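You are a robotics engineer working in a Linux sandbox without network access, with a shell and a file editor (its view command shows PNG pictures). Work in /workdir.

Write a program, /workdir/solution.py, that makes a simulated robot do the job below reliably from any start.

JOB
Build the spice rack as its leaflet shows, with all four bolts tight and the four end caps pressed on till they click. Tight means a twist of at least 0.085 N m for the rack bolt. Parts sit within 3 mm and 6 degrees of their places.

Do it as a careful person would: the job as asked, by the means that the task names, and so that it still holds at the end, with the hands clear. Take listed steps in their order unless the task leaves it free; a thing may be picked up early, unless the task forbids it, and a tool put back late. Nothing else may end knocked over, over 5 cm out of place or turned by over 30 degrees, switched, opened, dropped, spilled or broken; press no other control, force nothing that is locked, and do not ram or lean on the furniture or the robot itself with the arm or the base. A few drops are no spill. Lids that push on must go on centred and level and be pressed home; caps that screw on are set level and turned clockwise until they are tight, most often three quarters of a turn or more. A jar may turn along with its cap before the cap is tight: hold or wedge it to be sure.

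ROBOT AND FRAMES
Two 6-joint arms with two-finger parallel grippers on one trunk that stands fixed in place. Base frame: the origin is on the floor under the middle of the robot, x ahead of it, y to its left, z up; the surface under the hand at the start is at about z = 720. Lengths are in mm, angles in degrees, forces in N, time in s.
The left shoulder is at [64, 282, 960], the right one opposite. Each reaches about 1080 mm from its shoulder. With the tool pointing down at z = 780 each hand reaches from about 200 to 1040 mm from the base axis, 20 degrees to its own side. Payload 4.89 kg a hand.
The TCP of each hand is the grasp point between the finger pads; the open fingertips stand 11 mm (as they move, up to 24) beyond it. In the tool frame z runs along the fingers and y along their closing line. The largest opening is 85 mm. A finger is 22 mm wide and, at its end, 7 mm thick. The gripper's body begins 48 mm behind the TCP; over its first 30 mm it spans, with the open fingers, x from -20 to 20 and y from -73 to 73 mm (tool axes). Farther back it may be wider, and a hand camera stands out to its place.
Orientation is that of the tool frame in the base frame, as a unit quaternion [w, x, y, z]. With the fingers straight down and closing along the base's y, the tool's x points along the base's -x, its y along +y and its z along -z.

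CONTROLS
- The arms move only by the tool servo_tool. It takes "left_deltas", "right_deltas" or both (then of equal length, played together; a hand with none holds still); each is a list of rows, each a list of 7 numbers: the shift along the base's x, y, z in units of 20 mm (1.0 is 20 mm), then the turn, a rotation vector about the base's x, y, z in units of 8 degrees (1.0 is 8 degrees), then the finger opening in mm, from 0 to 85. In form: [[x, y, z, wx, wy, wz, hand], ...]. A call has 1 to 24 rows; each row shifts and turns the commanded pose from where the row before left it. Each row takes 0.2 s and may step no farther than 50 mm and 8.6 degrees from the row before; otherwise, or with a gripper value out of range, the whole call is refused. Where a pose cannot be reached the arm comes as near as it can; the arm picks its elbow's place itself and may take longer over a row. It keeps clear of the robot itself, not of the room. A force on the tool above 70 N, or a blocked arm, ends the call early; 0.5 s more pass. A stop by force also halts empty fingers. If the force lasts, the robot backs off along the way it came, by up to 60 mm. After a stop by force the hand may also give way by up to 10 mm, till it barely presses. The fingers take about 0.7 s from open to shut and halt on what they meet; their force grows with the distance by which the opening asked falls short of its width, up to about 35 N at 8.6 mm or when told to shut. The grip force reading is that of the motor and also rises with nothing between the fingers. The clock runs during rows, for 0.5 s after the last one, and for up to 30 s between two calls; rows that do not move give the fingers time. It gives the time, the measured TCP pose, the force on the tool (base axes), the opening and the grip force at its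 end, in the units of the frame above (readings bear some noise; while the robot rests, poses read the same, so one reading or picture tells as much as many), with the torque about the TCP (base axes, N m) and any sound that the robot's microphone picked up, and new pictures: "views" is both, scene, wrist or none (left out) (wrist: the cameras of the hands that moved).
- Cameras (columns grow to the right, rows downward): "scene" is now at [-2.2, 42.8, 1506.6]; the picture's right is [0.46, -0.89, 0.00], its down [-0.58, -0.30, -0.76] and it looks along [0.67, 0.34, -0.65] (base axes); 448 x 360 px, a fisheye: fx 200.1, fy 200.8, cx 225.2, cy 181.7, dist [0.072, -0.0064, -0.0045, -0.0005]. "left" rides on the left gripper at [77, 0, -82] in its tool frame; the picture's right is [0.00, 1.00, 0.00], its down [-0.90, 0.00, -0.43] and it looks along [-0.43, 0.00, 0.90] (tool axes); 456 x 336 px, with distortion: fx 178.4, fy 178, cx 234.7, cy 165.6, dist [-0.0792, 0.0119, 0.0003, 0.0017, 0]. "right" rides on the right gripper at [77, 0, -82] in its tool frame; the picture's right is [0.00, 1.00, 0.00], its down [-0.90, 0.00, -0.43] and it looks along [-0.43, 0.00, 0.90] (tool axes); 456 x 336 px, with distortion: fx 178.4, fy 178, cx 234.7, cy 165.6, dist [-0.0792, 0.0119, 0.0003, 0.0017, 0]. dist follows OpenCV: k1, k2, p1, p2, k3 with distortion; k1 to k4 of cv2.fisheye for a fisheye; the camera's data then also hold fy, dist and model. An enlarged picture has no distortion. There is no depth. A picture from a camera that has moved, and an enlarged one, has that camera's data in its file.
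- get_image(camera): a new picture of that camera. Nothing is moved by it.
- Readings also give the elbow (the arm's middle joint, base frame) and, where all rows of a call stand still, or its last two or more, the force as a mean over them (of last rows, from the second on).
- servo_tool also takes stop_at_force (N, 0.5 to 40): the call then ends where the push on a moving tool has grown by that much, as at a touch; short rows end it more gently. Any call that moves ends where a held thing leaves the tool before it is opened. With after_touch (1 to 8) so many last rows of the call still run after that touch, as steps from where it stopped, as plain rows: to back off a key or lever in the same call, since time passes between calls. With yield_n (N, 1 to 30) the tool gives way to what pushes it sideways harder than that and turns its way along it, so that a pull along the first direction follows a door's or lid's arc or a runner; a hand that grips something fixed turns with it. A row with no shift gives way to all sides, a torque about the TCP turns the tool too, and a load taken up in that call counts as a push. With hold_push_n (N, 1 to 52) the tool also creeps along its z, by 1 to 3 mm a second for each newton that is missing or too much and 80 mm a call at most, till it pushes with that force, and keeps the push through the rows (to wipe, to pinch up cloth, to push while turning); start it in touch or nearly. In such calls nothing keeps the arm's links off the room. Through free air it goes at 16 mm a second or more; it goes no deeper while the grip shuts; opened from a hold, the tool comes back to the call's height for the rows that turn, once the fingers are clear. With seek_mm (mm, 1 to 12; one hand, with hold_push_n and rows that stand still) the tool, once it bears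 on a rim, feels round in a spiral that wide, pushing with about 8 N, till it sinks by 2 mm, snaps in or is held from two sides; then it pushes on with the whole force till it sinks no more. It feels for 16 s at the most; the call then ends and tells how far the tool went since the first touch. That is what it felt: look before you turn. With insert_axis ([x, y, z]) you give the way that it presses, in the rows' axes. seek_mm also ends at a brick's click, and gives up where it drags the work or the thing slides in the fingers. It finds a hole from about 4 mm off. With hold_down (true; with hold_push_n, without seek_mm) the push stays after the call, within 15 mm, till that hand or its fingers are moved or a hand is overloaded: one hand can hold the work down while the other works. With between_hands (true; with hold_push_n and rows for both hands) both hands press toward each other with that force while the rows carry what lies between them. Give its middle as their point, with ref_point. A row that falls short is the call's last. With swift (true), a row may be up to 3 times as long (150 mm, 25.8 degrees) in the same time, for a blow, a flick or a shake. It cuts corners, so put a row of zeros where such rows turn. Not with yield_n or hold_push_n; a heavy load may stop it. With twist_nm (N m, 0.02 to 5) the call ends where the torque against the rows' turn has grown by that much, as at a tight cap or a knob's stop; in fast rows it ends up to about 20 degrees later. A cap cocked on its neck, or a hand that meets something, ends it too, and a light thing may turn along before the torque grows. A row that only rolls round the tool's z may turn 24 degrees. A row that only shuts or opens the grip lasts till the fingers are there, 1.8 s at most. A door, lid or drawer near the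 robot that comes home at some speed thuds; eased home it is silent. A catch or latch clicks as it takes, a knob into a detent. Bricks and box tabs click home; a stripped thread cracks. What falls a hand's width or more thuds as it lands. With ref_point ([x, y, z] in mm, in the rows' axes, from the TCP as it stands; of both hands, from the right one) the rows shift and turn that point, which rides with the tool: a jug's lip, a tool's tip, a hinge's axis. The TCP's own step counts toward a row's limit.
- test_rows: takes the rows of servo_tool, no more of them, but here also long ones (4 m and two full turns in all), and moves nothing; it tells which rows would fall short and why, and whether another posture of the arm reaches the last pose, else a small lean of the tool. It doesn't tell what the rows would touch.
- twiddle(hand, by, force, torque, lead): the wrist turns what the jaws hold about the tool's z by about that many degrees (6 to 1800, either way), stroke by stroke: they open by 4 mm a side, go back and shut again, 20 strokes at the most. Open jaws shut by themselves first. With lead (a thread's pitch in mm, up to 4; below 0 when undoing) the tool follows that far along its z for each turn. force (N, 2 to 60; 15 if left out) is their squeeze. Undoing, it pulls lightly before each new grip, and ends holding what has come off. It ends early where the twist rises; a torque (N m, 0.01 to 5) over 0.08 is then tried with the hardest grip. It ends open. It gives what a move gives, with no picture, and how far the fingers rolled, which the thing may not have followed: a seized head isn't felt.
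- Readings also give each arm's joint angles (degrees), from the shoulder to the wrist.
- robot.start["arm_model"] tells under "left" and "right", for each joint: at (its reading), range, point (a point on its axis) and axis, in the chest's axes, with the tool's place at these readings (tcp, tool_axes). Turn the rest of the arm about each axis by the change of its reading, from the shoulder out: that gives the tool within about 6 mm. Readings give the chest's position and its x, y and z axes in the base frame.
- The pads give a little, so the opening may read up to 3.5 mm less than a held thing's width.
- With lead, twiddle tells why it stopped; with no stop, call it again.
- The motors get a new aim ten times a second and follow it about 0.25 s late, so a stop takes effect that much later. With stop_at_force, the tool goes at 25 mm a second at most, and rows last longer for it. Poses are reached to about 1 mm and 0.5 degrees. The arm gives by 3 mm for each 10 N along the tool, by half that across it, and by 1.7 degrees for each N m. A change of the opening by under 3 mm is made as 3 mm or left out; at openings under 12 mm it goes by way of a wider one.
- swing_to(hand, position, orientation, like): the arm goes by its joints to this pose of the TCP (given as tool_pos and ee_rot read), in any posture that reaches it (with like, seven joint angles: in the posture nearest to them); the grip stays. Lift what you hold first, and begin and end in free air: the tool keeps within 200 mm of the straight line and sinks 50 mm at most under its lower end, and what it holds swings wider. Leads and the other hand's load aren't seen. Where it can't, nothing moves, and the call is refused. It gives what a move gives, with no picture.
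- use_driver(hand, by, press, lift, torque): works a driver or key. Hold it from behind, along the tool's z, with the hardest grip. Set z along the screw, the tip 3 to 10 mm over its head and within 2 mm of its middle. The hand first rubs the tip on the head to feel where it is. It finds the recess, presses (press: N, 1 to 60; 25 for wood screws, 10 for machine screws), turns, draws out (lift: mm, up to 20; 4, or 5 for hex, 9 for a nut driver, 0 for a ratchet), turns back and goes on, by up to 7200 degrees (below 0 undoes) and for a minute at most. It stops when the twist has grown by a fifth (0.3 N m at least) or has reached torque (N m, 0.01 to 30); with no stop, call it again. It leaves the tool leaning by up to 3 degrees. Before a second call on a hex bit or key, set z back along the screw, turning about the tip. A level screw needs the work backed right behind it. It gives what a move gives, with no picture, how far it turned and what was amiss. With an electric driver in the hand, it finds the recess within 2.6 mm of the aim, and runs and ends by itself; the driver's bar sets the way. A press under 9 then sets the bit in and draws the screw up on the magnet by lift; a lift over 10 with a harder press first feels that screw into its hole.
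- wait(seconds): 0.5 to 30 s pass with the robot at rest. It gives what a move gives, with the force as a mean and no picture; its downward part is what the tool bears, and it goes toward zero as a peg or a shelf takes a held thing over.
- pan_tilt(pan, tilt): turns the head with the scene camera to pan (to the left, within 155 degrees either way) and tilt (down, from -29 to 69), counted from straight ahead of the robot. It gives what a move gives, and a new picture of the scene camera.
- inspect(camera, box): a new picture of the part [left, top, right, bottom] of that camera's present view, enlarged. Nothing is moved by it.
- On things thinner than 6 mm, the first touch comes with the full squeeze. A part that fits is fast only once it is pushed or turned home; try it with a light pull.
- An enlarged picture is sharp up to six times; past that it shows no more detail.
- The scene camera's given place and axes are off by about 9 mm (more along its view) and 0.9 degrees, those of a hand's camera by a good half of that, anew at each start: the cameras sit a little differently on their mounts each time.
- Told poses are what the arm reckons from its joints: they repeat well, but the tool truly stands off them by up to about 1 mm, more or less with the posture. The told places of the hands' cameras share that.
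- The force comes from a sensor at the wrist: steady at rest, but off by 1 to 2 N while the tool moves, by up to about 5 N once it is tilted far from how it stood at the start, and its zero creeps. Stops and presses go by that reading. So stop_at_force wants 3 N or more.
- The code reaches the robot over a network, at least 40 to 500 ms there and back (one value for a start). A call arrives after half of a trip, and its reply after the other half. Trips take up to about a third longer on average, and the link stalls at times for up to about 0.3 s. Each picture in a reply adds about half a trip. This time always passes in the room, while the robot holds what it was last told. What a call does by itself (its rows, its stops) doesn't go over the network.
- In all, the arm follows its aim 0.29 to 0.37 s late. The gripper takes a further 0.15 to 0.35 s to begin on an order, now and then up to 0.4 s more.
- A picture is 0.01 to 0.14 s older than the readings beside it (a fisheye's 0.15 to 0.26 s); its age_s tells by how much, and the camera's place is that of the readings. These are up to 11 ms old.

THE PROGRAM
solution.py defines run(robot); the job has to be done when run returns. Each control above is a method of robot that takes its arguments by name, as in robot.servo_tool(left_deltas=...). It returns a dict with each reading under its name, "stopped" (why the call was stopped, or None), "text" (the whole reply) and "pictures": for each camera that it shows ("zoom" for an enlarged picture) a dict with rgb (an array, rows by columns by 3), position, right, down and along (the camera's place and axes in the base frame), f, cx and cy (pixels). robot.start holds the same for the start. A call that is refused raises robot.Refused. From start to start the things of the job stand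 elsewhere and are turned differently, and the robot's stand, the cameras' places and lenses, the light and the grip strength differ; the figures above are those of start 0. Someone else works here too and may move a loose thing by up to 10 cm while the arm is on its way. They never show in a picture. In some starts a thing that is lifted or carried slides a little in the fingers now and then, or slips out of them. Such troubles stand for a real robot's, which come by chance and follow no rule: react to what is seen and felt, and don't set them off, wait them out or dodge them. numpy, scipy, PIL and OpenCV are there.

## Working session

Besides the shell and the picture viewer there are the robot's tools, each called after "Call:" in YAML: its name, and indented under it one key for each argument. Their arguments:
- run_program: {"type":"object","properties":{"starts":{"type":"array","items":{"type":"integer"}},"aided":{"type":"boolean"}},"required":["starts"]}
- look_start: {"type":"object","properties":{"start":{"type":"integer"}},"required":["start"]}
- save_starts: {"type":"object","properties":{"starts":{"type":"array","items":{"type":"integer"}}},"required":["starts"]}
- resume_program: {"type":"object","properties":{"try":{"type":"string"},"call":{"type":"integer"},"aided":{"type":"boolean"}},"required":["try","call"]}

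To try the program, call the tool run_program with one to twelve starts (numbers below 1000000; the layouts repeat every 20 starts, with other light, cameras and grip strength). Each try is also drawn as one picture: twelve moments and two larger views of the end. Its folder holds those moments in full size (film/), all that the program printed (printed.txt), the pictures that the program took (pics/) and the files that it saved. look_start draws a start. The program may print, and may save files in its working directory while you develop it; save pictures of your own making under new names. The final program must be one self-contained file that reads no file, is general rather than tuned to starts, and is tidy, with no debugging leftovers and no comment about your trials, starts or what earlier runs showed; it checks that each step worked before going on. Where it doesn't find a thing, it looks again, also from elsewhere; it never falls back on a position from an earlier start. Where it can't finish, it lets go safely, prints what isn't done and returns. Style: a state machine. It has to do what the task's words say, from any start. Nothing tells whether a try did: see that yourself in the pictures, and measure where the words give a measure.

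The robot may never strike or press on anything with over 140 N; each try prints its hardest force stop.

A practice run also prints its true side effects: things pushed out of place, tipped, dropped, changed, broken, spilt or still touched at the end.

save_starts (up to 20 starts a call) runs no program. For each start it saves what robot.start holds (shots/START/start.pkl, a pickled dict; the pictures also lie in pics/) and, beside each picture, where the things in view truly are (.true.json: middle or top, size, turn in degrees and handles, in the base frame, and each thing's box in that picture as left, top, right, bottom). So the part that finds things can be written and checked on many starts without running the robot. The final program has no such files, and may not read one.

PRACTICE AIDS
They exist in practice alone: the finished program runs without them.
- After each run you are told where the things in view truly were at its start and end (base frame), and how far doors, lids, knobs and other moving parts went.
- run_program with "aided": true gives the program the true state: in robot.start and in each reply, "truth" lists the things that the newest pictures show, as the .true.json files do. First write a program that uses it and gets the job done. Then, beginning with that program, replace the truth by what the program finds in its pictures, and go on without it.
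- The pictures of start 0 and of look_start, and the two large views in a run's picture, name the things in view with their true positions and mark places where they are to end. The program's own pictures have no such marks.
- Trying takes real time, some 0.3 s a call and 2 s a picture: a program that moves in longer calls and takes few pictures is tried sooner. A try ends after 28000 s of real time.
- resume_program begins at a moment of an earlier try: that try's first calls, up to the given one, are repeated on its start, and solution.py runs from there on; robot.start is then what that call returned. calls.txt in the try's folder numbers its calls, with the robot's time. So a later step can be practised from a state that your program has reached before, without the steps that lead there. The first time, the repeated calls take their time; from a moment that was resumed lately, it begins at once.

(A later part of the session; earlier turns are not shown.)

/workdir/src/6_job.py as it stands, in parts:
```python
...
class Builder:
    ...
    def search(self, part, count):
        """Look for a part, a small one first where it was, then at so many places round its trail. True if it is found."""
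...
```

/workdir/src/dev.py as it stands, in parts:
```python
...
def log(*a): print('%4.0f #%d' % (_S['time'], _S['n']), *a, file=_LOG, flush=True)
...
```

```bash
cd /workdir && cat src/4_kit.py src/1_geometry.py
```

```text
# ---------------------------------------------------------------- the kit
# The rack's frame lies on the board under the middle of the base, with y along the rack.
# A part's frame lies in the middle of its top, with x along it and y along the fingers' closing line.

PIN = Spot("light", 1, 0, 2.9, 5.5)
HOLE = Spot("wood", -1, 0, 3.5, 6.5)
RING = Spot("light", 1, 4.0, 5.5, 8.0)
HEAD = Spot("light", 1, 0, 4.8, 8.0)


@dataclass(eq=False)
class Rest:
    """One way in which a part can lie."""
    roll: float        # about its x axis
    height: float      # of its origin over what it lies on
    period: int        # turn about the vertical after which it looks the same
    outline: list
    # "held" or "pegged" in its holder, "bare" on the board, on the lower "slats", "poised" by chance, or to "tip" over
    use: str = "bare"

    def pose(self):
        """The part over the point on which it lies."""
        rot = turn([self.roll, 0, 0])
        x, y, _ = rot @ middle_of(self.outline)
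        return Pose((-x, -y, self.height), rot)


@dataclass(eq=False)
class Grasp:
    tool: Pose         # in the part's frame
    width: float
    opening: float     # of the fingers as they come down
    cost: float = 0.0
    rough: bool = False  # the part may turn in the fingers, so that this only does for moving it aside

    @property
    def least(self):
        """The opening that is read at least while the part is held."""
        return 3.0 if self.rough else self.width - 3.5


@dataclass(eq=False)
class Kind:
    """What is known of one sort of part; lengths are in its own frame."""
    name: str
    look: str          # the channel in which it is high
    boxes: list        # the room that it takes
    rests: list        # the first is that in its holder
    on_rack: list      # its outline against the dark rack
    in_hand: list      # and as the camera sees it in the fingers,
    shown: list        # round these points
    entry: float       # height over its seat at which it can first touch
    leeway: float      # height over its seat up to which it may be let go
    lever: float       # distance of its fitting ends from the middle
    alike: list        # turns that leave it the same
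    grasps: list       # of the upright part
    rescues: list = field(default_factory=list)  # grasps that turn it from one rest to another
    twins: list = field(default_factory=list)    # roll, pitch and heading by which it may be mistaken from afar
    pins: list = field(default_factory=list)     # boxes of the steel pins that stand on it
    drop: float = 0.0  # height from which a rescue lets it slide into its holder

    @property
    def long(self):
        return self.lever > 60

    @property
    def small(self):
        return self.lever < 30

    def points(self):
        return np.concatenate([lattice(box, 9) for box in self.boxes])

    def centre(self):
        return self.points.mean(0)

    def core(self):
        """Some points well within the part."""
        points = np.concatenate([lattice(box - 0.4 * np.ptp(box, axis=0).min() * np.sign(box - box.mean(0)) / 2, 7)
                                 for box in self.boxes])
        return np.random.default_rng(0).permutation(points)[:160]


def yaws(step):
    return [Pose(yaw=angle) for angle in range(0, 360, step)]


def grasps(width, openings, *tools):
    return [Grasp(tool, width, opening, 20 * k) for k, opening in enumerate(openings) for tool in tools]


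def from_above(width, openings, depth, leans, shifts=(0,)):
    """Grasps with the lower corner of the fingertips at the depth; the first opening and shift are preferred."""
    found = []
    for lean, shift in itertools.product(leans, shifts):
        tool = tips_at(shift + np.clip(0.3 * lean, -4, 4), 0, 11 * math.sin(math.radians(abs(lean))) - depth, lean)
        for grasp in grasps(width, openings, tool @ Pose((0, 0, tip_reach(0) - tip_reach(width)))):
            found.append(replace(grasp, cost=grasp.cost + 0.4 * abs(shift - shifts[0])))
    return found


def pinches(kind, pose):
    """Rough grasps from all sides on a small part that lies at this pose, the surest first."""
    corners, core, found = pose(corners_of(kind.rests[1].outline)), pose(kind.core), []
    for turned, lean in itertools.product(yaws(15), (0, 20, 40)):
        local = turned.inverse()(corners)
        low, high = local.min(0), local.max(0)
        (x, y, _), width = (low + high) / 2, high[1] - low[1]
        for shift, z in itertools.product(range(-15, 16, 3), (low[2] + 1, high[2] - 7)):
            tool = turned @ tips_at(x + shift, y, z + 11 * math.sin(math.radians(lean)), lean)
            across, _, depth = tool.inverse()(core).T
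            if (covered := np.mean((abs(across) < 11) & (depth < tip_reach(0)))) > 0.2:
                cost = 50 - 25 * covered + width + 0.3 * (lean + abs(shift))
                found.append(Grasp(pose.inverse() @ tool, width, width + 3.5, cost, rough=True))
    return sorted(found, key=lambda grasp: grasp.cost)


def attitudes(period):
    """All ways in which a small part may lie, roughly; upright, it looks the same after a turn by the period."""
    return [(roll, 0, heading) for roll in (0, 50, 85, 120, 180) for heading in range(0, 360 if roll % 180 else period, 30)]


def rod_piece(radius, start, end):
    return Solid(circles((radius, start), (radius, end))[:, [2, 0, 1]], "glint")


ROLLS = [(roll, 0, 0) for roll in range(0, 360, 30)]
SLAT_BODY = [Solid(rounded(108, 9, 14, 0.8), "wood")]
SLAT_HOLES = [disc(x, 0, 0, 3.5, -1) for x in (-90, 90)]
SLAT = Kind("slat", "wood", [block(108, 9, (-14, 0))],
            [Rest(0, 14, 180, SLAT_BODY + SLAT_HOLES), Rest(90, 9, 180, SLAT_BODY, "tip")],
            SLAT_BODY, SLAT_BODY, shown=[(-108, 0, 0), (-50, 0, 0)], entry=11, leeway=5.5, lever=90, alike=yaws(180),
            grasps=from_above(18, (27, 22), 7, range(-16, 1, 4), (-6, -45, 45, -85, 85)),
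            twins=ROLLS)

FRAME_RINGS = [(-18, 0, 0), (18, 0, 0)]
FRAME_TOPS = RING.solids(FRAME_RINGS)
FRAME_BARS = [block(41, 9.25, (-18, 0)), block(41, 9.25, (-82, -64))]
FRAME_POSTS = [block(9.25, 9.25, (-122, 23)) + (x, 0, 0) for x in (-50, 50)]
FRAME_PRONGS = [block(2.9, 9.25, (23, 38)) + (x, 0, 0) for x in (-56.35, -43.65, 43.65, 56.35)]
FRAME_BODY = [Solid(box, "dark") for box in FRAME_BARS + FRAME_POSTS + FRAME_PRONGS]
FRAME_FLAT_GRASPS = [replace(grasp, tool=Pose((x, 9.25, z), turn([-90, 0, 0])) @ turned @ grasp.tool)
                     for x, z, first in ((0, -9, 0), (0, -73, 0), (-50, -41, 1), (50, -41, 1))
                     for turned in yaws(90)[first::2] for grasp in from_above(18.5, (30,), 15, (0, 20, -20))]
FRAME = Kind("side frame", "dark", FRAME_BARS + [block(9.25, 9.25, (-122, 38)) + (x, 0, 0) for x in (-50, 50)],
             [Rest(0, 122, 180, FRAME_TOPS, "pegged"), Rest(0, 122, 180, FRAME_BODY + FRAME_TOPS),
              Rest(90, 9.25, 360, FRAME_BODY, "slats")],
             FRAME_TOPS, FRAME_TOPS, shown=[(18, 0, 0), (-50, 0, 38)], entry=22, leeway=6, lever=50,
             alike=yaws(180), twins=[(0, 0, 0), (0, 180, 0)], grasps=from_above(18.5, (36,), 17, range(-24, 25, 3)),
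             rescues=grasps(18.5, (32, 24), *(Pose((x, 0, 0), yaw=90) @ tips_at(side * depth, 0, 19, side * lean)
                                              for x in (-50, 50) for side in (-1, 1)
                                              for depth, lean in ((2.5, 60), (0.2, 45)))) + FRAME_FLAT_GRASPS)

SHELF_PINS = [(x, y, 15.3) for x in (-90, 90) for y in (-17, 17)]
SHELF_TOPS = [disc(*pin, 2.7, 1) for pin in SHELF_PINS]
SHELF_BOXES = [block(148.5, 39.5, (-9, 0)), block(121, (-39.5, -36.5), (0, 12)), block(121, (36.5, 39.5), (0, 12))]
SHELF_BODY = [Solid(box, "dark") for box in SHELF_BOXES]
SHELF = Kind("upper shelf", "dark", SHELF_BOXES, [Rest(0, 9, 180, SHELF_TOPS, "held"), Rest(0, 9, 180, SHELF_BODY + SHELF_TOPS)],
             SHELF_TOPS, SHELF_TOPS, shown=SHELF_PINS[:2], entry=44, leeway=6, lever=135, alike=yaws(180),
             twins=[(0, 0, 0), (180, 0, 0)], pins=[block(3, 3, (-15, 0)) + pin for pin in SHELF_PINS],
             grasps=from_above(79, (85,), 2, range(-12, 1, 4), (0, -45, 45)))

BOLT_BODY = [Solid(circles((5, 0), (5, -6)), "glint"), Solid(circles((3, -6), (3, -16.5), (2.5, -17)), "glint")]
BOLT = Kind("bolt", "glint", [block(5, 5, (-6, 0)), block(3, 3, (-17, -6))],
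            [Rest(0, 6, 1, [Solid(circles((4.8, 0)), "wood", -1)], "held"), Rest(77, 6.2, 360, BOLT_BODY),
             Rest(180, 0, 1, BOLT_BODY[::-1], "tip"), Rest(0, 17, 1, BOLT_BODY, "poised")],
            [disc(0, 0, 0, 4.7, 1)], [disc(0, 0, 0, 4.7, 1), disc(0, 0, 0, 3.0, -1)], shown=[(0, 0, 0), (0, 0, -17)],
            entry=5.5, leeway=1.2, lever=0, alike=yaws(15), twins=attitudes(1), drop=6.5,
            grasps=from_above(10, (18, 14), 5.2, range(0, 19, 3)),
            rescues=grasps(10, (20, 14), tips_at(-5.2, 0, -7.05, 25), tips_at(4.4, 0, -4, 77), tips_at(-4.4, 0, -4, -77)))

ROD_COLLARS = [rod_piece(6, 120.3 * end, 124.5 * end) for end in (-1, 1)]
ROD_ENDS = ROD_COLLARS + [rod_piece(3, a * end, b * end) for a, b in ((70, 119), (126, 144.5)) for end in (-1, 1)]
ROD = Kind("guard rod", "glint", [block(144.5, 3, 3), block((-124.5, -120.3), 6, 6), block((120.3, 124.5), 6, 6)],
           [Rest(0, 6, 180, ROD_ENDS, "held"), Rest(0, 6, 180, [rod_piece(3, -144.5, 144.5), *ROD_COLLARS])],
           ROD_ENDS, ROD_ENDS, shown=[(-140, 0, 0), (-100, 0, 0)], entry=18, leeway=4.5, lever=130,
           alike=[flip @ Pose(rot=turn([roll, 0, 0])) for flip in yaws(180) for roll in range(-25, 26, 5)],
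           twins=ROLLS, grasps=from_above(6, (15, 12), 5, [0], (-30, 0, 30, -60, 60)),
           rescues=from_above(6, (15, 12), 5, [0], (-107, 107)))

CAP_TOP = [Solid(rounded(9.25, 9.25, 11.6, 1.5), "teal")]
CAP_BODY = CAP_TOP + [Solid(np.r_[block(7, 7, (-16.5, -11.6)), block(5.6, 5.6, (-19, -18))], "teal")]
CAP = Kind("end cap", "teal", [block(9.25, 9.25, (-19, 0))],
           [Rest(0, 11.6, 90, CAP_TOP, "held"), Rest(0, 19, 90, CAP_BODY), Rest(90, 9.25, 360, CAP_BODY),
            Rest(180, 0, 90, CAP_BODY)],
           CAP_TOP, CAP_TOP, shown=[(0, 0, 0), (0, 0, -19)], entry=6, leeway=3, lever=10, alike=yaws(90), twins=attitudes(90), drop=2.5,
           grasps=from_above(18.5, (29, 23), 8.5, range(-21, 22, 3)),
           rescues=grasps(18.5, (29, 23), tips_at(-1.5, 0, -8, 30), tips_at(1.5, 0, -7, -150), tips_at(5, 0, -5.8, 90),
                          tips_at(-5, 0, -5.8, -90), tips_at(0, 0, -3, 180)))

# Where the board holds the parts; each is searched for round there before it is taken.
STOCK = [*((SLAT, Pose((-165 + 36 * k, 295, 20), yaw=90)) for k in range(5)),
         *((FRAME, Pose((72, y, 122))) for y in (260, 350)),
         (SHELF, Pose((-140, 0, 17), yaw=90)),
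         *((BOLT, Pose((-160 + 35 * k, -365, 22))) for k in range(4)),
         *((ROD, Pose((-20, y, 19))) for y in (-200, -240)),
         *((CAP, Pose((-155 + 48 * k, -302, 22))) for k in range(4))]
BOARD = block((-190, 148), 418, (-15, 0))
FIXTURES = {
    "plain": [BOARD, block(1000, 1000, (-80, -15))],                                             # table
    "print": [block((170, 400), 370, (0, 100)), block((210, 400), 370, (0, 330)),                # leaflet
              block((138, 148), 46, (-15, 0))],                                                  # lettering
    "dark": [block(65, 150, (0, 8)), *(block(2, 121, (0, 20)) + (x, 0, 0) for x in (-63, 63))],  # base
    "wood": [*(block(4.5, 90, (0, 14)) + (x, 0, 0) for x in (-71.5, 71.5)),                      # holders
             *(block(40, 5, (0, 14)) + (0, y, 0) for y in (-157, 157)),
             *(block((-183, -3), 5, (0, 6)) + (0, y, 0) for y in (245, 345)),
             *(block((-183, -97), 6, (0, 8)) + (0, y, 0) for y in (-60, 60)),
             *(block(7, 7, (0, 14)) + (x, y, 0) for x in (22, 122) for y in (260, 350)),
             *(block(4, (-255, -187), (0, 22)) + (x, 0, 0) for x in (-110, 70)),
             block((-178, -40), (-378, -353), (0, 16)), block((-174, 5), (-318, -287), (0, 10.4)),
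             block((50, 90), (-353, -317), (0, 45)), block((58, 82), (-368, -302), (45, 102))]}  # hex key
BOLT_TRAVEL, CAP_TRAVEL = 5.6, 1.3


@dataclass
class Job:
    """One thing to do: an action on a part of a kind at a seat, and the marks by which the rack is found for it."""
    action: str
    kind: Kind
    seat: Pose
    spot: Spot
    marks: list


def leaflet():
    """The jobs in the leaflet's order; within a step, the seats farthest from the stock come first."""
    lower, upper = (34, 0, -34), (17, -17)
    ends = (135, -135)

    def pairs(xs, y, z):
        return [(x, side * y, z) for x in xs for side in (-1, 1)]

    jobs = [Job("fit", SLAT, Pose((x, 0, 27), yaw=90), PIN, pairs(lower[k:], 90, 23.3)) for k, x in enumerate(lower)]
    jobs += [Job("fit", FRAME, Pose((0, y, 130)), HOLE, pairs(lower, 90, 27)) for y in ends[::-1]]
    jobs += [Job("fit", SHELF, Pose((0, 0, 133), yaw=90), RING, pairs((18, -18), 135, 130))]
    for action in ("fit", "tighten"):
        jobs += [Job(action, BOLT, Pose((x, y, 139 + BOLT_TRAVEL)), PIN, pairs(upper, 90, 148.3))
                 for y in ends for x in (18, -18)]
    jobs += [Job("fit", SLAT, Pose((x, 0, 152), yaw=90), PIN, pairs(upper[k:], 90, 148.3)) for k, x in enumerate(upper)]
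    jobs += [Job("fit", ROD, Pose((x, 0, 156), yaw=90), HEAD, pairs((18, -18), 135, 139)) for x in (50, -50)]
    for y in ends:
        jobs += [Job(action, CAP, Pose((x, y, 179.6 + CAP_TRAVEL)), HEAD, [(18, y, 139), (-18, y, 139)])
                 for action in ("fit", "press") for x in (50, -50)]
    return jobs


def board_pattern(points):
    """How dark and how wooden the full board is at these points of the rack's frame."""
    def covers(pose, box):
        local = pose.inverse()(points)[..., :2]
        return np.all((local > box[0, :2]) & (local < box[-1, :2]), -1)

    dark = covers(Pose(), block(65, 150, 0)) | covers(Pose((-140, 0, 0)), block(40, 149, 0))
    wood = covers(Pose((-83, -302, 0)), block(92, 15, 0)) | covers(Pose((-108, -365, 0)), block(70, 13, 0))
    for kind, pose in STOCK:
        if kind is SLAT:
            wood |= covers(pose, block(108, 11, 0))
    return dark.astype(np.float32), wood.astype(np.float32), covers(Pose((-20, 0, 0)), block(170, 420, 0))


def find_board(view):
    """The rack's frame as the head camera sees it, and how well the picture matches."""
    cell, middle = 5.0, Pose((700, 0, 0))
    grid = middle(plane_grid(700, 900, cell)) + (0, 0, 14)
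    light, wood = view.sample("light", grid), view.sample("wood", grid)
    best = (-1.0, middle)
    for angle in range(-30, 31, 2):
        dark, wooden, window = board_pattern(Pose(yaw=-angle)(plane_grid(380, 480, cell)))
        offset, score = peak((likeness(light, -dark, window) + likeness(wood, wooden, window)) / 2)
        if score > best[0]:
            best = (score, middle @ Pose((*offset * cell, 0), yaw=angle))
    return best[1], best[0]


import contextlib
import functools
import itertools
import math
import re
from dataclasses import dataclass, field, replace

import cv2
import numpy as np
from scipy.optimize import differential_evolution, least_squares
from scipy.spatial.transform import Rotation

BOARD_HEIGHT = 735.0


class Trouble(Exception):
    """A step did not work; the text says what was seen or felt."""


class Slipped(Trouble):
    """The thing in the fingers has left them."""


class OutOfReach(Trouble):
    """The arm cannot get to a pose, or has no room there."""


# ---------------------------------------------------------------- geometry

def turn(vector):
    """Rotation matrix of a rotation vector in degrees."""
    return Rotation.from_rotvec(vector, degrees=True).as_matrix()


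def turn_vector(matrix):
    return Rotation.from_matrix(matrix).as_rotvec(degrees=True)


def angles_turn(angles):
    """Rotation matrix of roll, pitch and heading."""
    return Rotation.from_euler("xyz", angles, degrees=True).as_matrix()


def wrap(angle, period=360.0):
    return (angle + period / 2) % period - period / 2


def apart(a, b):
    """Level distance of two points."""
    return math.hypot(a[0] - b[0], a[1] - b[1])


class Pose:
    """A rigid placement: a @ b chains two of them, a(points) maps points."""

    def __init__(self, pos=(0, 0, 0), rot=None, yaw=0.0):
        self.pos = np.array(pos, float)
        self.rot = turn([0, 0, yaw]) if rot is None else np.array(rot, float)

    def __matmul__(self, other):
        return Pose(self(other.pos), self.rot @ other.rot)

    def __call__(self, points):
        return np.asarray(points, float) @ self.rot.T + self.pos

    def inverse(self):
        return Pose(-self.rot.T @ self.pos, self.rot.T)

    def shifted(self, x=0.0, y=0.0, z=0.0):
        """Moved along the base axes."""
        return Pose(self.pos + (x, y, z), self.rot)

    def at_height(self, z):
        return Pose((self.pos[0], self.pos[1], z), self.rot)

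    def turned(self, pivot, vector):
        """Turned about a point by a rotation vector in the base axes."""
        return Pose(pivot, turn(vector)) @ self.shifted(*-np.asarray(pivot))

    def rolled(self, pivot, angle):
        """Turned about its x axis through one of its points, till it has this roll."""
        _, pitch, heading = self.angles
        return Pose(self(pivot), angles_turn([angle, pitch, heading])) @ Pose(-pivot)

    @property
    def angles(self):
        """Roll, pitch and heading."""
        return Rotation.from_matrix(self.rot).as_euler("xyz", degrees=True)

    @property
    def heading(self):
        """Heading of the x axis."""
        return math.degrees(math.atan2(self.rot[1, 0], self.rot[0, 0]))

    @property
    def yaw(self):
        """Heading of the y axis, counted from the base's y."""
        return math.degrees(math.atan2(-self.rot[0, 1], self.rot[1, 1]))

    @property
    def tilt(self):
        """How far the z axis is from pointing straight down."""
        return math.degrees(math.acos(np.clip(-self.rot[2, 2], -1, 1)))


def nudge(values):
    """The small pose of three shifts and three turns."""
    return Pose(values[:3], turn(values[3:]))


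DOWN = Pose(rot=np.diag([-1.0, 1.0, -1.0]))


def hand_at(x, y, z, yaw=0.0):
    """The tool pointing straight down."""
    return Pose((x, y, z), yaw=yaw) @ DOWN


def tips_at(x, y, z, lean=0.0):
    """The tool with its shut fingertips at this point, leaning about the fingers' closing line."""
    return Pose((x, y, z), turn([0, -lean, 0])) @ hand_at(0, 0, tip_reach(0))


def way_out(tool):
    """The steepest way up that keeps to the plane of the finger pads."""
    way = (0, 0, 1) - tool.rot[2, 1] * tool.rot[:, 1]
    return way / np.linalg.norm(way)


def tip_reach(opening):
    """How far the fingertips stand beyond the TCP."""
    return float(np.interp(opening, [0, 20, 40, 60, 75, 85], [24, 24, 22.7, 19.3, 15.2, 11]))


def block(x, y, z):
    """Corners of a box; each argument is a half width or a pair of limits."""
    limits = [(-v, v) if np.isscalar(v) else v for v in (x, y, z)]
    return np.array(list(itertools.product(*limits)), float)


def lattice(box, spacing):
    """Points that fill a box."""
    axes = [np.linspace(low, high, math.ceil((high - low) / spacing) + 1) for low, high in zip(box[0], box[-1])]
    return np.array(list(itertools.product(*axes)))


def circles(*sections):
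    """Corners of a round piece along z, from pairs of radius and height."""
    angles = np.linspace(0, 2 * math.pi, 28, endpoint=False)
    return np.concatenate([np.stack([r * np.cos(angles), r * np.sin(angles), z + 0 * angles], 1) for r, z in sections])


def rounded(half_x, half_y, height, radius):
    """Corners of a box with rounded edges that hangs from z = 0."""
    ball = np.array([v for v in itertools.product((-1, 0, 1), repeat=3) if any(v)], float)
    ball *= radius / np.linalg.norm(ball, axis=1, keepdims=True)
    core = block(half_x - radius, half_y - radius, (radius - height, -radius))
    return (core[:, None] + ball).reshape(-1, 3)
```

```bash
cd /workdir && cat src/dev.py | head -130 && sed -n '672,716p' runs/034_start17/calls.txt | cut -c1-200; ls runs/034_start17 | head
```

```text
# ================================================================ development wrapper (never in the final file)
import pickle, time as _time, os, traceback
np.set_printoptions(precision=2, suppress=True, linewidth=200)
_LOG = open('log.txt', 'w')
_S = {'time': 0, 'truth': [], 'n': 0, 'b': None, 'state': '', 'pic': 0, 'marks': ''}
_NAMES = {'slat': 'bamboo slat', 'side frame': 'side frame', 'upper shelf': 'upper shelf', 'bolt': 'rack bolt', 'guard rod': 'guard rod', 'end cap': 'end cap'}
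_MID = {'slat': -7, 'side frame': -42, 'upper shelf': 3.3, 'bolt': -8.5, 'guard rod': 0, 'end cap': -9.3}
def log(*a): print('%4.0f #%d' % (_S['time'], _S['n']), *a, file=_LOG, flush=True)
def fmt(p): return '%s h%.2f' % (p.pos, p.heading) if p is not None else 'None'
def tru(kind, pose):
    c = pose((0, 0, _MID[kind.name])) + (0, 0, 735)
    ts = [t for t in _S['truth'] if t['name'] == _NAMES[kind.name]]
    if not ts: return ''
    t = min(ts, key=lambda t: np.linalg.norm(np.array(t['centre']) - c))
    return 'T-d %s yaw %s tilt %s' % (np.round(np.array(t['centre']) - c, 1), t['yaw'], t['tilt'])
class _Robot:
    def __init__(s, r): s.r = r; s.start = r.start; s.Refused = r.Refused
    def __getattr__(s, name):
        f = getattr(s.r, name)
        def call(**k):
            _S['cpu'] = _time.process_time()
            rep = f(**k); _S['n'] += 1
            _S['time'] = rep.get('time', _S['time'])
            if rep.get('truth') and name == 'inspect': _S['truth'] = rep['truth']
            if 'heard' in rep.get('text', ''): log('   ', [l for l in rep['text'].split('\n') if 'heard' in l])
            if name == 'twiddle': log('    twiddle', rep['fingers rolled'], rep['strokes'], rep['stopped'], rep[k['hand'] + '_tool_pos'], rep[k['hand'] + '_ft_force'])
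            elif rep.get('stopped') and 'as much as was asked' not in rep['stopped']: log('    STOP', rep['stopped'][:150])
            if name == 'inspect':
                _S['pic'] += 1; rep['pictures']['zoom']['n'] = _S['pic']
            return rep
        return call
def _wrap(cls, name, after):
    f = getattr(cls, name)
    def g(self, *a, **k):
        before = self.held if cls is Builder else None
        r = f(self, *a, **k); after(self, r, a, before); return r
    g.__name__ = name
    setattr(cls, name, g)
_fo = fit_outline
_REC = []
def _pr(p): return (p.pos, p.rot)
def fit_outline(views, solids, guess, reach, finest=0.03):
    r = _fo(views, solids, guess, reach, finest); _S['fit'] = r
    if finest > 0.1: return r
    b = _S['b']; kind = b.job.kind
    rest = next((k for k, x in enumerate(kind.rests) if x.outline is solids), None)
    _REC.append(dict(pics=[v.picture['n'] for v in views], state=_S['state'], kind=kind.name, rest=rest, cams=[_pr(v.camera) for v in views], guess=_pr(guess), reach=reach, fit=_pr(r.pose), share=r.share, score=r.score, truth=tru(kind, r.pose)))
    return r
_fm = fit_marks
def fit_marks(pairs, pose):
    r = _fm(pairs, pose); _S['marks'] = 'n%d miss %.2f' % (len(pairs), r[1]); return r
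_fb = find_board
def find_board(view):
    r = _fb(view); log('board', fmt(r[0]), '%.2f' % r[1]); return r
_sp = search_pattern
def search_pattern(view, solids, guess, reach, turns):
    r = _sp(view, solids, guess, reach, turns)
    if _S['state'] != 'calibrate': log('      pattern p%d r%d' % (view.picture['n'], reach), *('%.2f%s' % (s, p.pos[:2].round()) for p, s in r[:3 if reach > 30 else 1]))
    return r
_wrap(Builder, 'survey_rack', lambda s, r, a, b: log('  rack', r, fmt(s.bench.rack), _S['marks'], 'tilt %.0f' % s.arm.pose.tilt))
_wrap(Builder, 'measure', lambda s, r, a, b: log('  measure', a[0].name, 'p%d' % _S['pic'], fmt(a[2].inverse() @ r.pose), 'share %.2f' % r.share, tru(a[0], r.pose)))
_wrap(Builder, 'check_hold', lambda s, r, a, b: log('  hold', 'p%d' % _S['pic'], (b.inverse() @ s.held).pos, 'share %.2f' % _S['fit'].share, 'raw', (b.inverse() @ s.arm.pose.inverse() @ _S['fit'].pose).pos, tru(s.job.kind, s.arm.pose @ s.held)))
def _examined(s, r, a, b):
    p = a[0]
    log('  examine p%d' % _S['pic'], r, *((p.pose.pos.round(1), p.pose.angles.round(), 'rest', p.kind.rests.index(p.rest), tru(p.kind, p.pose)) if r else (a[1].pos.round(),)), 'cpu %.0f' % _time.process_time())
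_wrap(Builder, 'examine', _examined)
def _identified(s, r, a, b):
    fit, rest = r
    log('    identify', len(a[1]), 'views', fit.pose.pos.round(1), fit.pose.angles.round(), 'rest', rest and a[0].kind.rests.index(rest), '%.2f/%.2f' % (fit.score, fit.share), tru(a[0].kind, fit.pose))
_wrap(Bench, 'identify', _identified)
def _located(s, r, a, b):
    import copy
    _REC.append(dict(locate=True, pics=[v.picture['n'] for v in a[1]], cams=[_pr(v.camera) for v in a[1]], fingers=[v.fingers for v in a[1]], tones=dict(a[2]), middle=a[3], reach=a[4], part=s.parts.index(a[0]), board=_pr(s.board), rack=_pr(s.rack),
        parts=[(_pr(p.pose), _pr(p.home), p.seat and _pr(p.seat), p.state) for p in s.parts], truths=[t for t in _S['truth'] if t['name'] == _NAMES[a[0].kind.name]], state=_S['state'], kind=a[0].kind.name))
    log('    locate p%d' % _S['pic'], len(a[1]), 'views at', a[3].round(), '->', *(p.pos.round() for p in r), 'cpu %.0f' % _time.process_time())
_wrap(Bench, 'locate', _located)
_wrap(Builder, 'touch', lambda s, r, a, b: log('  touch %.2f' % r))
_wrap(Builder, 'calibrate', lambda s, r, a, b: log('  mount', s.arm.side, s.arm.mount, 'level %.2f' % s.arm.level, fmt(s.bench.board)))
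def _planned(s, r, a, b):
    p = s.plan
    if not p: return log('  no plan')
    log('  plan', p.arm.side, 'o%d c%d' % (p.grasp.opening, p.grasp.cost), *('y%.0f t%.0f s%.0f' % (t.yaw, t.tilt, p.arm.slack(t)) for t in (p.start @ p.grasp.tool, p.goal @ p.grasp.tool)), *(('rest', p.part.kind.rests.index(p.rest), fmt(p.goal)) if p.rest else ()), 'cpu %.0f' % _time.process_time())
_wrap(Builder, 'find_part', _planned)
_wrap(Builder, 'choose_way', lambda s, r, a, b: (not s.plan or s.plan.rest) and _planned(s, r, a, b))
def _feel(s, r, a, b):
    if _S['state'] in ('insert', 'set_down', 'drag'):
        log('    feel', r, 'gap %.1f' % (s.pose.pos[2] - a[0] - 10), 'o', s.read('opening'), 'F', s.read('ft_force'), 'T', s.read('torque'))
_wrap(Arm, 'feel_down', _feel)
def _settled(s, r, a, b):
    if _S['state'] == 'insert': log('    settled', (s.pose.pos - a[0].pos)[:2], '%.2f' % wrap(s.pose.yaw - a[0].yaw))
_wrap(Arm, 'settle', _settled)
import threading, sys
def _watch(main):
    t0 = _time.time()
    while True:
        _time.sleep(5)
        if _time.process_time() - _S.get('cpu', 0) > 240 or _time.time() - t0 > globals().get('REAL_LIMIT', 6000):
            log('WATCHDOG', ''.join(traceback.format_stack(sys._current_frames()[main])[-6:]))
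            pickle.dump(_REC, open('rec.pkl', 'wb')); os._exit(3)
def run(robot):
    threading.Thread(target=_watch, args=(threading.get_ident(),), daemon=True).start()
    r = _Robot(robot)
    b = _S['b'] = Builder(r)
    state = b.find_kit
    try:
        if 'SETUP' in globals(): state = SETUP(b) or state
        while state:
            _S['state'] = state.__name__
            if state.__name__ == 'next_job' and b.jobs:
                log('JOB', b.job.action, b.job.kind.name, b.job.seat.pos, 'attempt', b.attempts + 1)
                if 'STOP_AT' in globals() and STOP_AT(b): break
            if state.__name__ in ('drag', 'find_missing', 'find_lost', 'set_down', 'finish'): log(' ', state.__name__)
            try:
                state = (HOOK(b, state) if 'HOOK' in globals() else None) or state
                _S['state'] = state.__name__
                state = state()
            except (Trouble, robot.Refused) as trouble:
                log('TROUBLE in', _S['state'], trouble)
                if isinstance(trouble, Slipped): log('    at', fmt(b.arm.pose), 'from', b.plan.start.pos, 'to', b.plan.goal.pos)
                state = b.after_trouble(trouble)
    except Exception:
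        log(traceback.format_exc()); raise
    finally:
        pickle.dump(_REC, open('rec.pkl', 'wb'))
        log('END jobs left', len(b.jobs), 'cpu %.0f' % _time.process_time())
672 1275.4 s inspect
673 1278.7 s servo_tool
674 1280.0 s servo_tool
675 1281.3 s servo_tool
676 1283.6 s servo_tool
677 1285.0 s servo_tool
678 1286.7 s servo_tool
679 1290.5 s servo_tool
680 1290.6 s inspect
681 1291.7 s servo_tool
682 1293.0 s servo_tool
683 1295.5 s servo_tool
684 1296.8 s servo_tool
685 1296.9 s inspect
686 1298.1 s servo_tool
687 1299.4 s servo_tool
688 1300.7 s servo_tool
689 1302.0 s servo_tool
690 1303.3 s servo_tool
691 1306.2 s servo_tool
692 1307.8 s servo_tool
693 1307.8 s inspect
694 1309.0 s servo_tool
695 1310.3 s servo_tool
696 1311.7 s servo_tool
697 1313.0 s servo_tool
698 1314.3 s servo_tool
699 1317.5 s servo_tool
700 1319.0 s servo_tool
701 1319.1 s inspect
702 1320.3 s servo_tool
703 1323.1 s servo_tool
704 1324.6 s servo_tool
705 1324.7 s inspect
706 1325.8 s servo_tool
707 1327.1 s servo_tool
708 1329.8 s servo_tool
709 1331.3 s servo_tool
710 1331.4 s inspect
711 1332.6 s servo_tool
712 1333.7 s servo_tool
713 1336.1 s servo_tool
714 1337.4 s servo_tool
715 1339.2 s servo_tool
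716 1341.5 s servo_tool
calls.txt
film
film.png
log.txt
pics
printed.txt
rec.pkl
solution.py
```

```bash
cd /workdir && cat tools/raw.py && python3 tools/raw.py 4 0.8 034_start17:155,177,178,179,180,181,182,228
```

```text
#!/usr/bin/env python3
"""raw.py cols scale run:pic,pic ..."""
exec(open('/workdir/tools/off.py').read())
ims=[]
for a in sys.argv[3:]:
    r,ps=a.split(':'); z=zooms(glob.glob('/workdir/runs/'+r+'*')[0])
    for p in map(int,ps.split(',')): ims.append(overlay(View(load(z[p-1]),735.),[],None,'%s p%d'%(r[-2:],p),float(sys.argv[2])))
sheet(ims,int(sys.argv[1]))
```

View /tmp/m.png

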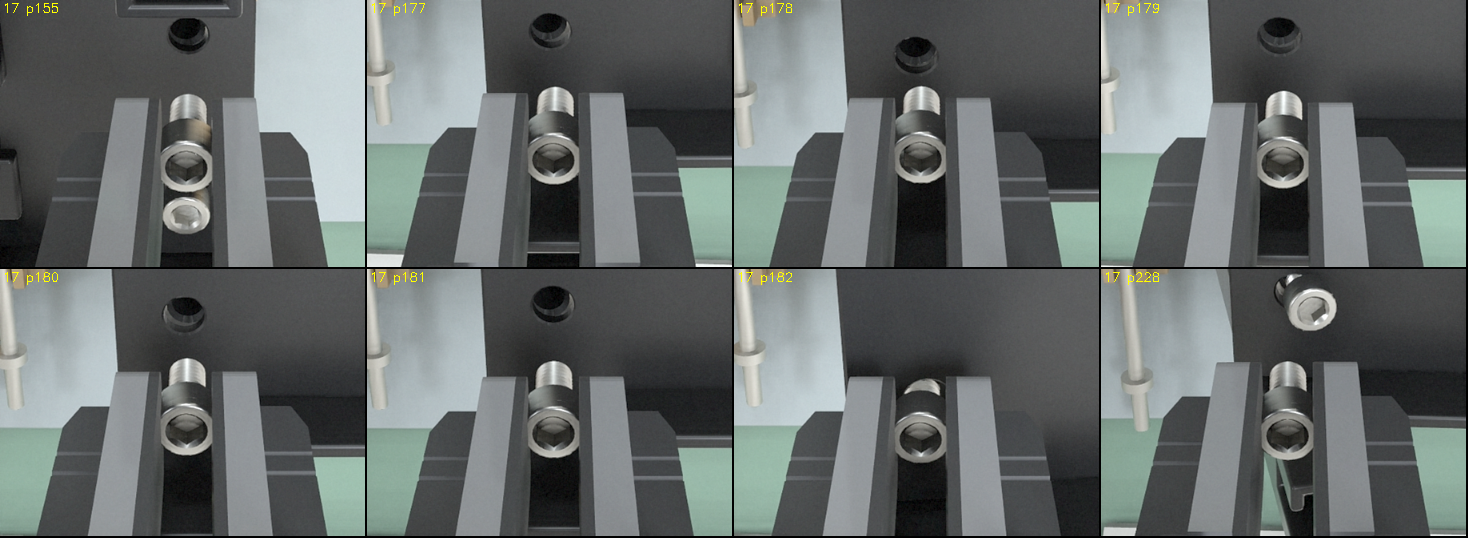

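```bash
cd /workdir && cat > tools/gaps.py <<'EOF'
import glob,re,sys,collections
kind=sys.argv[1]; first=[]; 
for f in sorted(glob.glob('/workdir/runs/0[123]*/log.txt')):
    run=f.split('/')[-2]
    if int(run[:3])<int(sys.argv[2]): continue
    job=None; seq=[]; rest=False
    def flush():
        global seq
        if seq and job and 'fit '+kind in job and not rest:
            first.append(seq[0])
            if len(seq)>1 or abs(seq[0])>float(sys.argv[3]): print(run,job[job.index('['):],seq[:9])
        seq=[]
    for l in open(f):
        if ' JOB ' in l: flush(); job=l.strip(); rest=False
        elif ' plan ' in l: rest=' rest ' in l
        elif 'TROUBLE' in l: flush(); job=None
        elif m:=re.search(r'feel (True|False) gap (-?[\d.]+)',l): seq.append(float(m[2]))
    flush()
import numpy as np
print(len(first), np.percentile(first,[1,5,25,50,75,90,95,99]).round(1))
EOF
python3 tools/gaps.py bolt 15 0.9; echo; python3 tools/gaps.py "end cap" 20 1.5
```

```text
022_start3 [-18.  135.  144.6] [1.2]
024_start10 [ 18.  135.  144.6] [-1.4]
024_start10 [-18.  135.  144.6] [-1.1]
024_start11 [ 18.  135.  144.6] [-1.6]
024_start11 [-18.  135.  144.6] [1.5]
024_start12 [ 18.  135.  144.6] [-1.1]
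024_start4 [  18.  -135.   144.6] [1.2]
024_start7 [  18.  -135.   144.6] [1.1]
028_start24 [  18.  -135.   144.6] attempt 1 [1.5]
028_start24 [  18.  -135.   144.6] attempt 3 [3.2]
028_start24 [  18.  -135.   144.6] attempt 5 [5.5]
028_start32 [  18.  -135.   144.6] attempt 5 [3.6]
028_start32 [  18.  -135.   144.6] attempt 7 [3.9]
028_start32 [ -18.  -135.   144.6] attempt 1 [3.3]
030_start43 [-18.  135.  144.6] attempt 1 [1.4, -2.0]
030_start58 [ -18.  -135.   144.6] attempt 5 [-7.5]
030_start58 [ -18.  -135.   144.6] attempt 7 [-8.1]
030_start58 [ -18.  -135.   144.6] attempt 9 [-3.3]
031_start22 [-18.  135.  144.6] attempt 3 [-3.2]
031_start22 [-18.  135.  144.6] attempt 5 [-1.5]
031_start22 [-18.  135.  144.6] attempt 9 [-1.3]
031_start25 [  18.  -135.   144.6] attempt 9 [-2.9]
034_start17 [  18.  -135.   144.6] attempt 7 [1.3, 3.3, 1.3, 1.7, 2.3]
034_start17 [  18.  -135.   144.6] attempt 12 [8.5, 8.7, 8.7, 8.6, 8.6, 8.7, 8.6]
034_start17 [  18.  -135.   144.6] attempt 14 [8.6, 8.7, 8.7, 8.9, 8.8, 8.9, 8.9]
034_start17 [  18.  -135.   144.6] attempt 16 [8.6, 8.6, 8.6, 8.4, 5.2, 8.6, 8.7]
034_start17 [  18.  -135.   144.6] attempt 18 [8.8, 8.8, 8.8, 8.7, 8.7, 8.9, 9.0]
034_start17 [  18.  -135.   144.6] attempt 20 [8.7, 8.7, 8.9, 8.8, 8.8, 8.6, 8.8]
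034_start17 [  18.  -135.   144.6] attempt 22 [8.5, 8.4, 8.7, 8.5, 8.5, 8.6, 8.5]
034_start17 [  18.  -135.   144.6] attempt 24 [8.4, 8.7, 8.5, 8.6, 8.5, 8.2, 8.4]
034_start17 [  18.  -135.   144.6] attempt 26 [8.7, 8.7, 8.8, 8.8, 8.9, 8.7, 8.8]
034_start17 [  18.  -135.   144.6] attempt 28 [8.7, 8.6, 8.6, 8.6, 8.5, 8.5, 8.6]
034_start17 [  18.  -135.   144.6] attempt 30 [8.7, 8.6, 8.9, 8.8, 8.6, 8.5, 8.5]
034_start17 [  18.  -135.   144.6] attempt 32 [8.5, 8.5, 8.4, 8.5, 8.6, 8.6, 8.6]
034_start17 [  18.  -135.   144.6] attempt 34 [8.9, 8.7, 8.5, 8.9, 8.6, 8.6, 8.7]
034_start17 [  18.  -135.   144.6] attempt 36 [8.8, 8.9, 9.0, 9.0, 9.0, 8.9, 9.0]
034_start17 [  18.  -135.   144.6] attempt 38 [8.7, 8.7, 8.8, 9.4, 9.6, 9.5, 9.4]
034_start17 [  18.  -135.   144.6] attempt 40 [8.3, 8.2, 8.4, 8.5, 9.5, 9.5, 9.7]
034_start3 [ 18.  135.  144.6] attempt 7 [1.8, 6.5, 1.8, 1.9, 1.9, 3.9, 1.7]
034_start3 [-18.  135.  144.6] attempt 7 [1.3, 2.4, 2.3, 2.1, 2.4, -3.0]
142 [-5.8 -1.4 -0.3  0.   0.4  8.   8.7  8.8]

024_start6 [  50.  -135.   180.9] [7.7, 7.5, 7.9, 7.8, 8.1, 7.9, 2.1]
024_start7 [-50.  135.  180.9] [12.1, 12.3, 12.8, 12.8, 12.6, 12.5, 12.6]
024_start7 [-50.  135.  180.9] [12.7, 13.1, 13.4, 12.8, 13.6, 12.9, 12.8]
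024_start7 [-50.  135.  180.9] [12.7, 12.9, 12.6, 13.2, 12.5, 13.3, 12.7]
024_start7 [-50.  135.  180.9] [12.5, 13.4, 12.9, 13.0, 12.5, 13.0, 13.2]
024_start7 [-50.  135.  180.9] [12.3, 12.4, 12.6, 12.5, 11.8, 12.2, 12.6]
024_start7 [-50.  135.  180.9] [12.4, 12.6, 12.5, 12.8, 12.8, 12.7, 15.4]
028_start24 [  50.  -135.   180.9] attempt 3 [5.2]
028_start24 [  50.  -135.   180.9] attempt 5 [4.8]
028_start24 [  50.  -135.   180.9] attempt 7 [5.0]
028_start24 [  50.  -135.   180.9] attempt 9 [5.0]
028_start24 [  50.  -135.   180.9] attempt 11 [5.0]
028_start24 [  50.  -135.   180.9] attempt 13 [5.0]
028_start24 [  50.  -135.   180.9] attempt 15 [5.1]
028_start24 [ -50.  -135.   180.9] attempt 1 [5.3]
028_start24 [ -50.  -135.   180.9] attempt 3 [5.0]
028_start24 [ -50.  -135.   180.9] attempt 5 [5.0]
028_start24 [ -50.  -135.   180.9] attempt 7 [5.2]
028_start24 [ -50.  -135.   180.9] attempt 9 [5.1]
028_start24 [ -50.  -135.   180.9] attempt 11 [5.1]
028_start24 [ -50.  -135.   180.9] attempt 13 [4.9]
028_start24 [ -50.  -135.   180.9] attempt 15 [4.9]
028_start32 [-50.  135.  180.9] attempt 3 [12.9, 12.8, 12.9, 12.8, 12.6, 12.9, 12.9]
028_start32 [-50.  135.  180.9] attempt 4 [12.7, 12.5, 12.7, 12.6, 12.6, 12.6, 12.6]
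028_start32 [-50.  135.  180.9] attempt 6 [12.7, 13.0, 13.0, 12.9, 12.8, 12.9, 12.9]
028_start32 [-50.  135.  180.9] attempt 7 [12.6, 12.8, 12.8, 12.8, 12.8, 12.8, 12.6]
028_start32 [-50.  135.  180.9] attempt 8 [12.5, 12.5, 12.7, 12.8, 12.4, 12.6, 12.5]
028_start32 [-50.  135.  180.9] attempt 9 [12.9, 13.0, 12.9, 13.0, 12.8, 12.9, 12.9]
028_start32 [-50.  135.  180.9] attempt 10 [12.6, 12.7, 12.8, 12.6, 14.9, 12.5, 12.5]
028_start32 [-50.  135.  180.9] attempt 11 [12.7, 12.9, 12.7, 12.8, 12.6, 12.8, 12.8]
028_start32 [-50.  135.  180.9] attempt 12 [12.7, 12.9, 12.7, 12.6, 12.7, 12.9, 12.8]
028_start32 [-50.  135.  180.9] attempt 13 [12.9, 12.6, 12.8, 13.0, 12.9, 12.8, 12.9]
028_start32 [-50.  135.  180.9] attempt 14 [12.5, 12.9, 12.6, 12.9, 12.8, 12.8, 13.0]
028_start32 [-50.  135.  180.9] attempt 15 [12.8, 12.9, 12.9, 13.0, 15.1, 12.8, 12.8]
028_start32 [  50.  -135.   180.9] attempt 3 [1.9]
034_start17 [ 50.  135.  180.9] attempt 16 [7.3, 7.2, 7.2, 7.1, 12.3, 12.7, 10.9]
034_start3 [ 50.  135.  180.9] attempt 5 [4.1, -0.6]
034_start3 [-50.  135.  180.9] attempt 7 [5.1, -0.4]
034_start8 [ 50.  135.  180.9] attempt 4 [5.1, -0.3]
111 [-1.  -0.8 -0.4 -0.1  5.  12.6 12.7 12.9]
```

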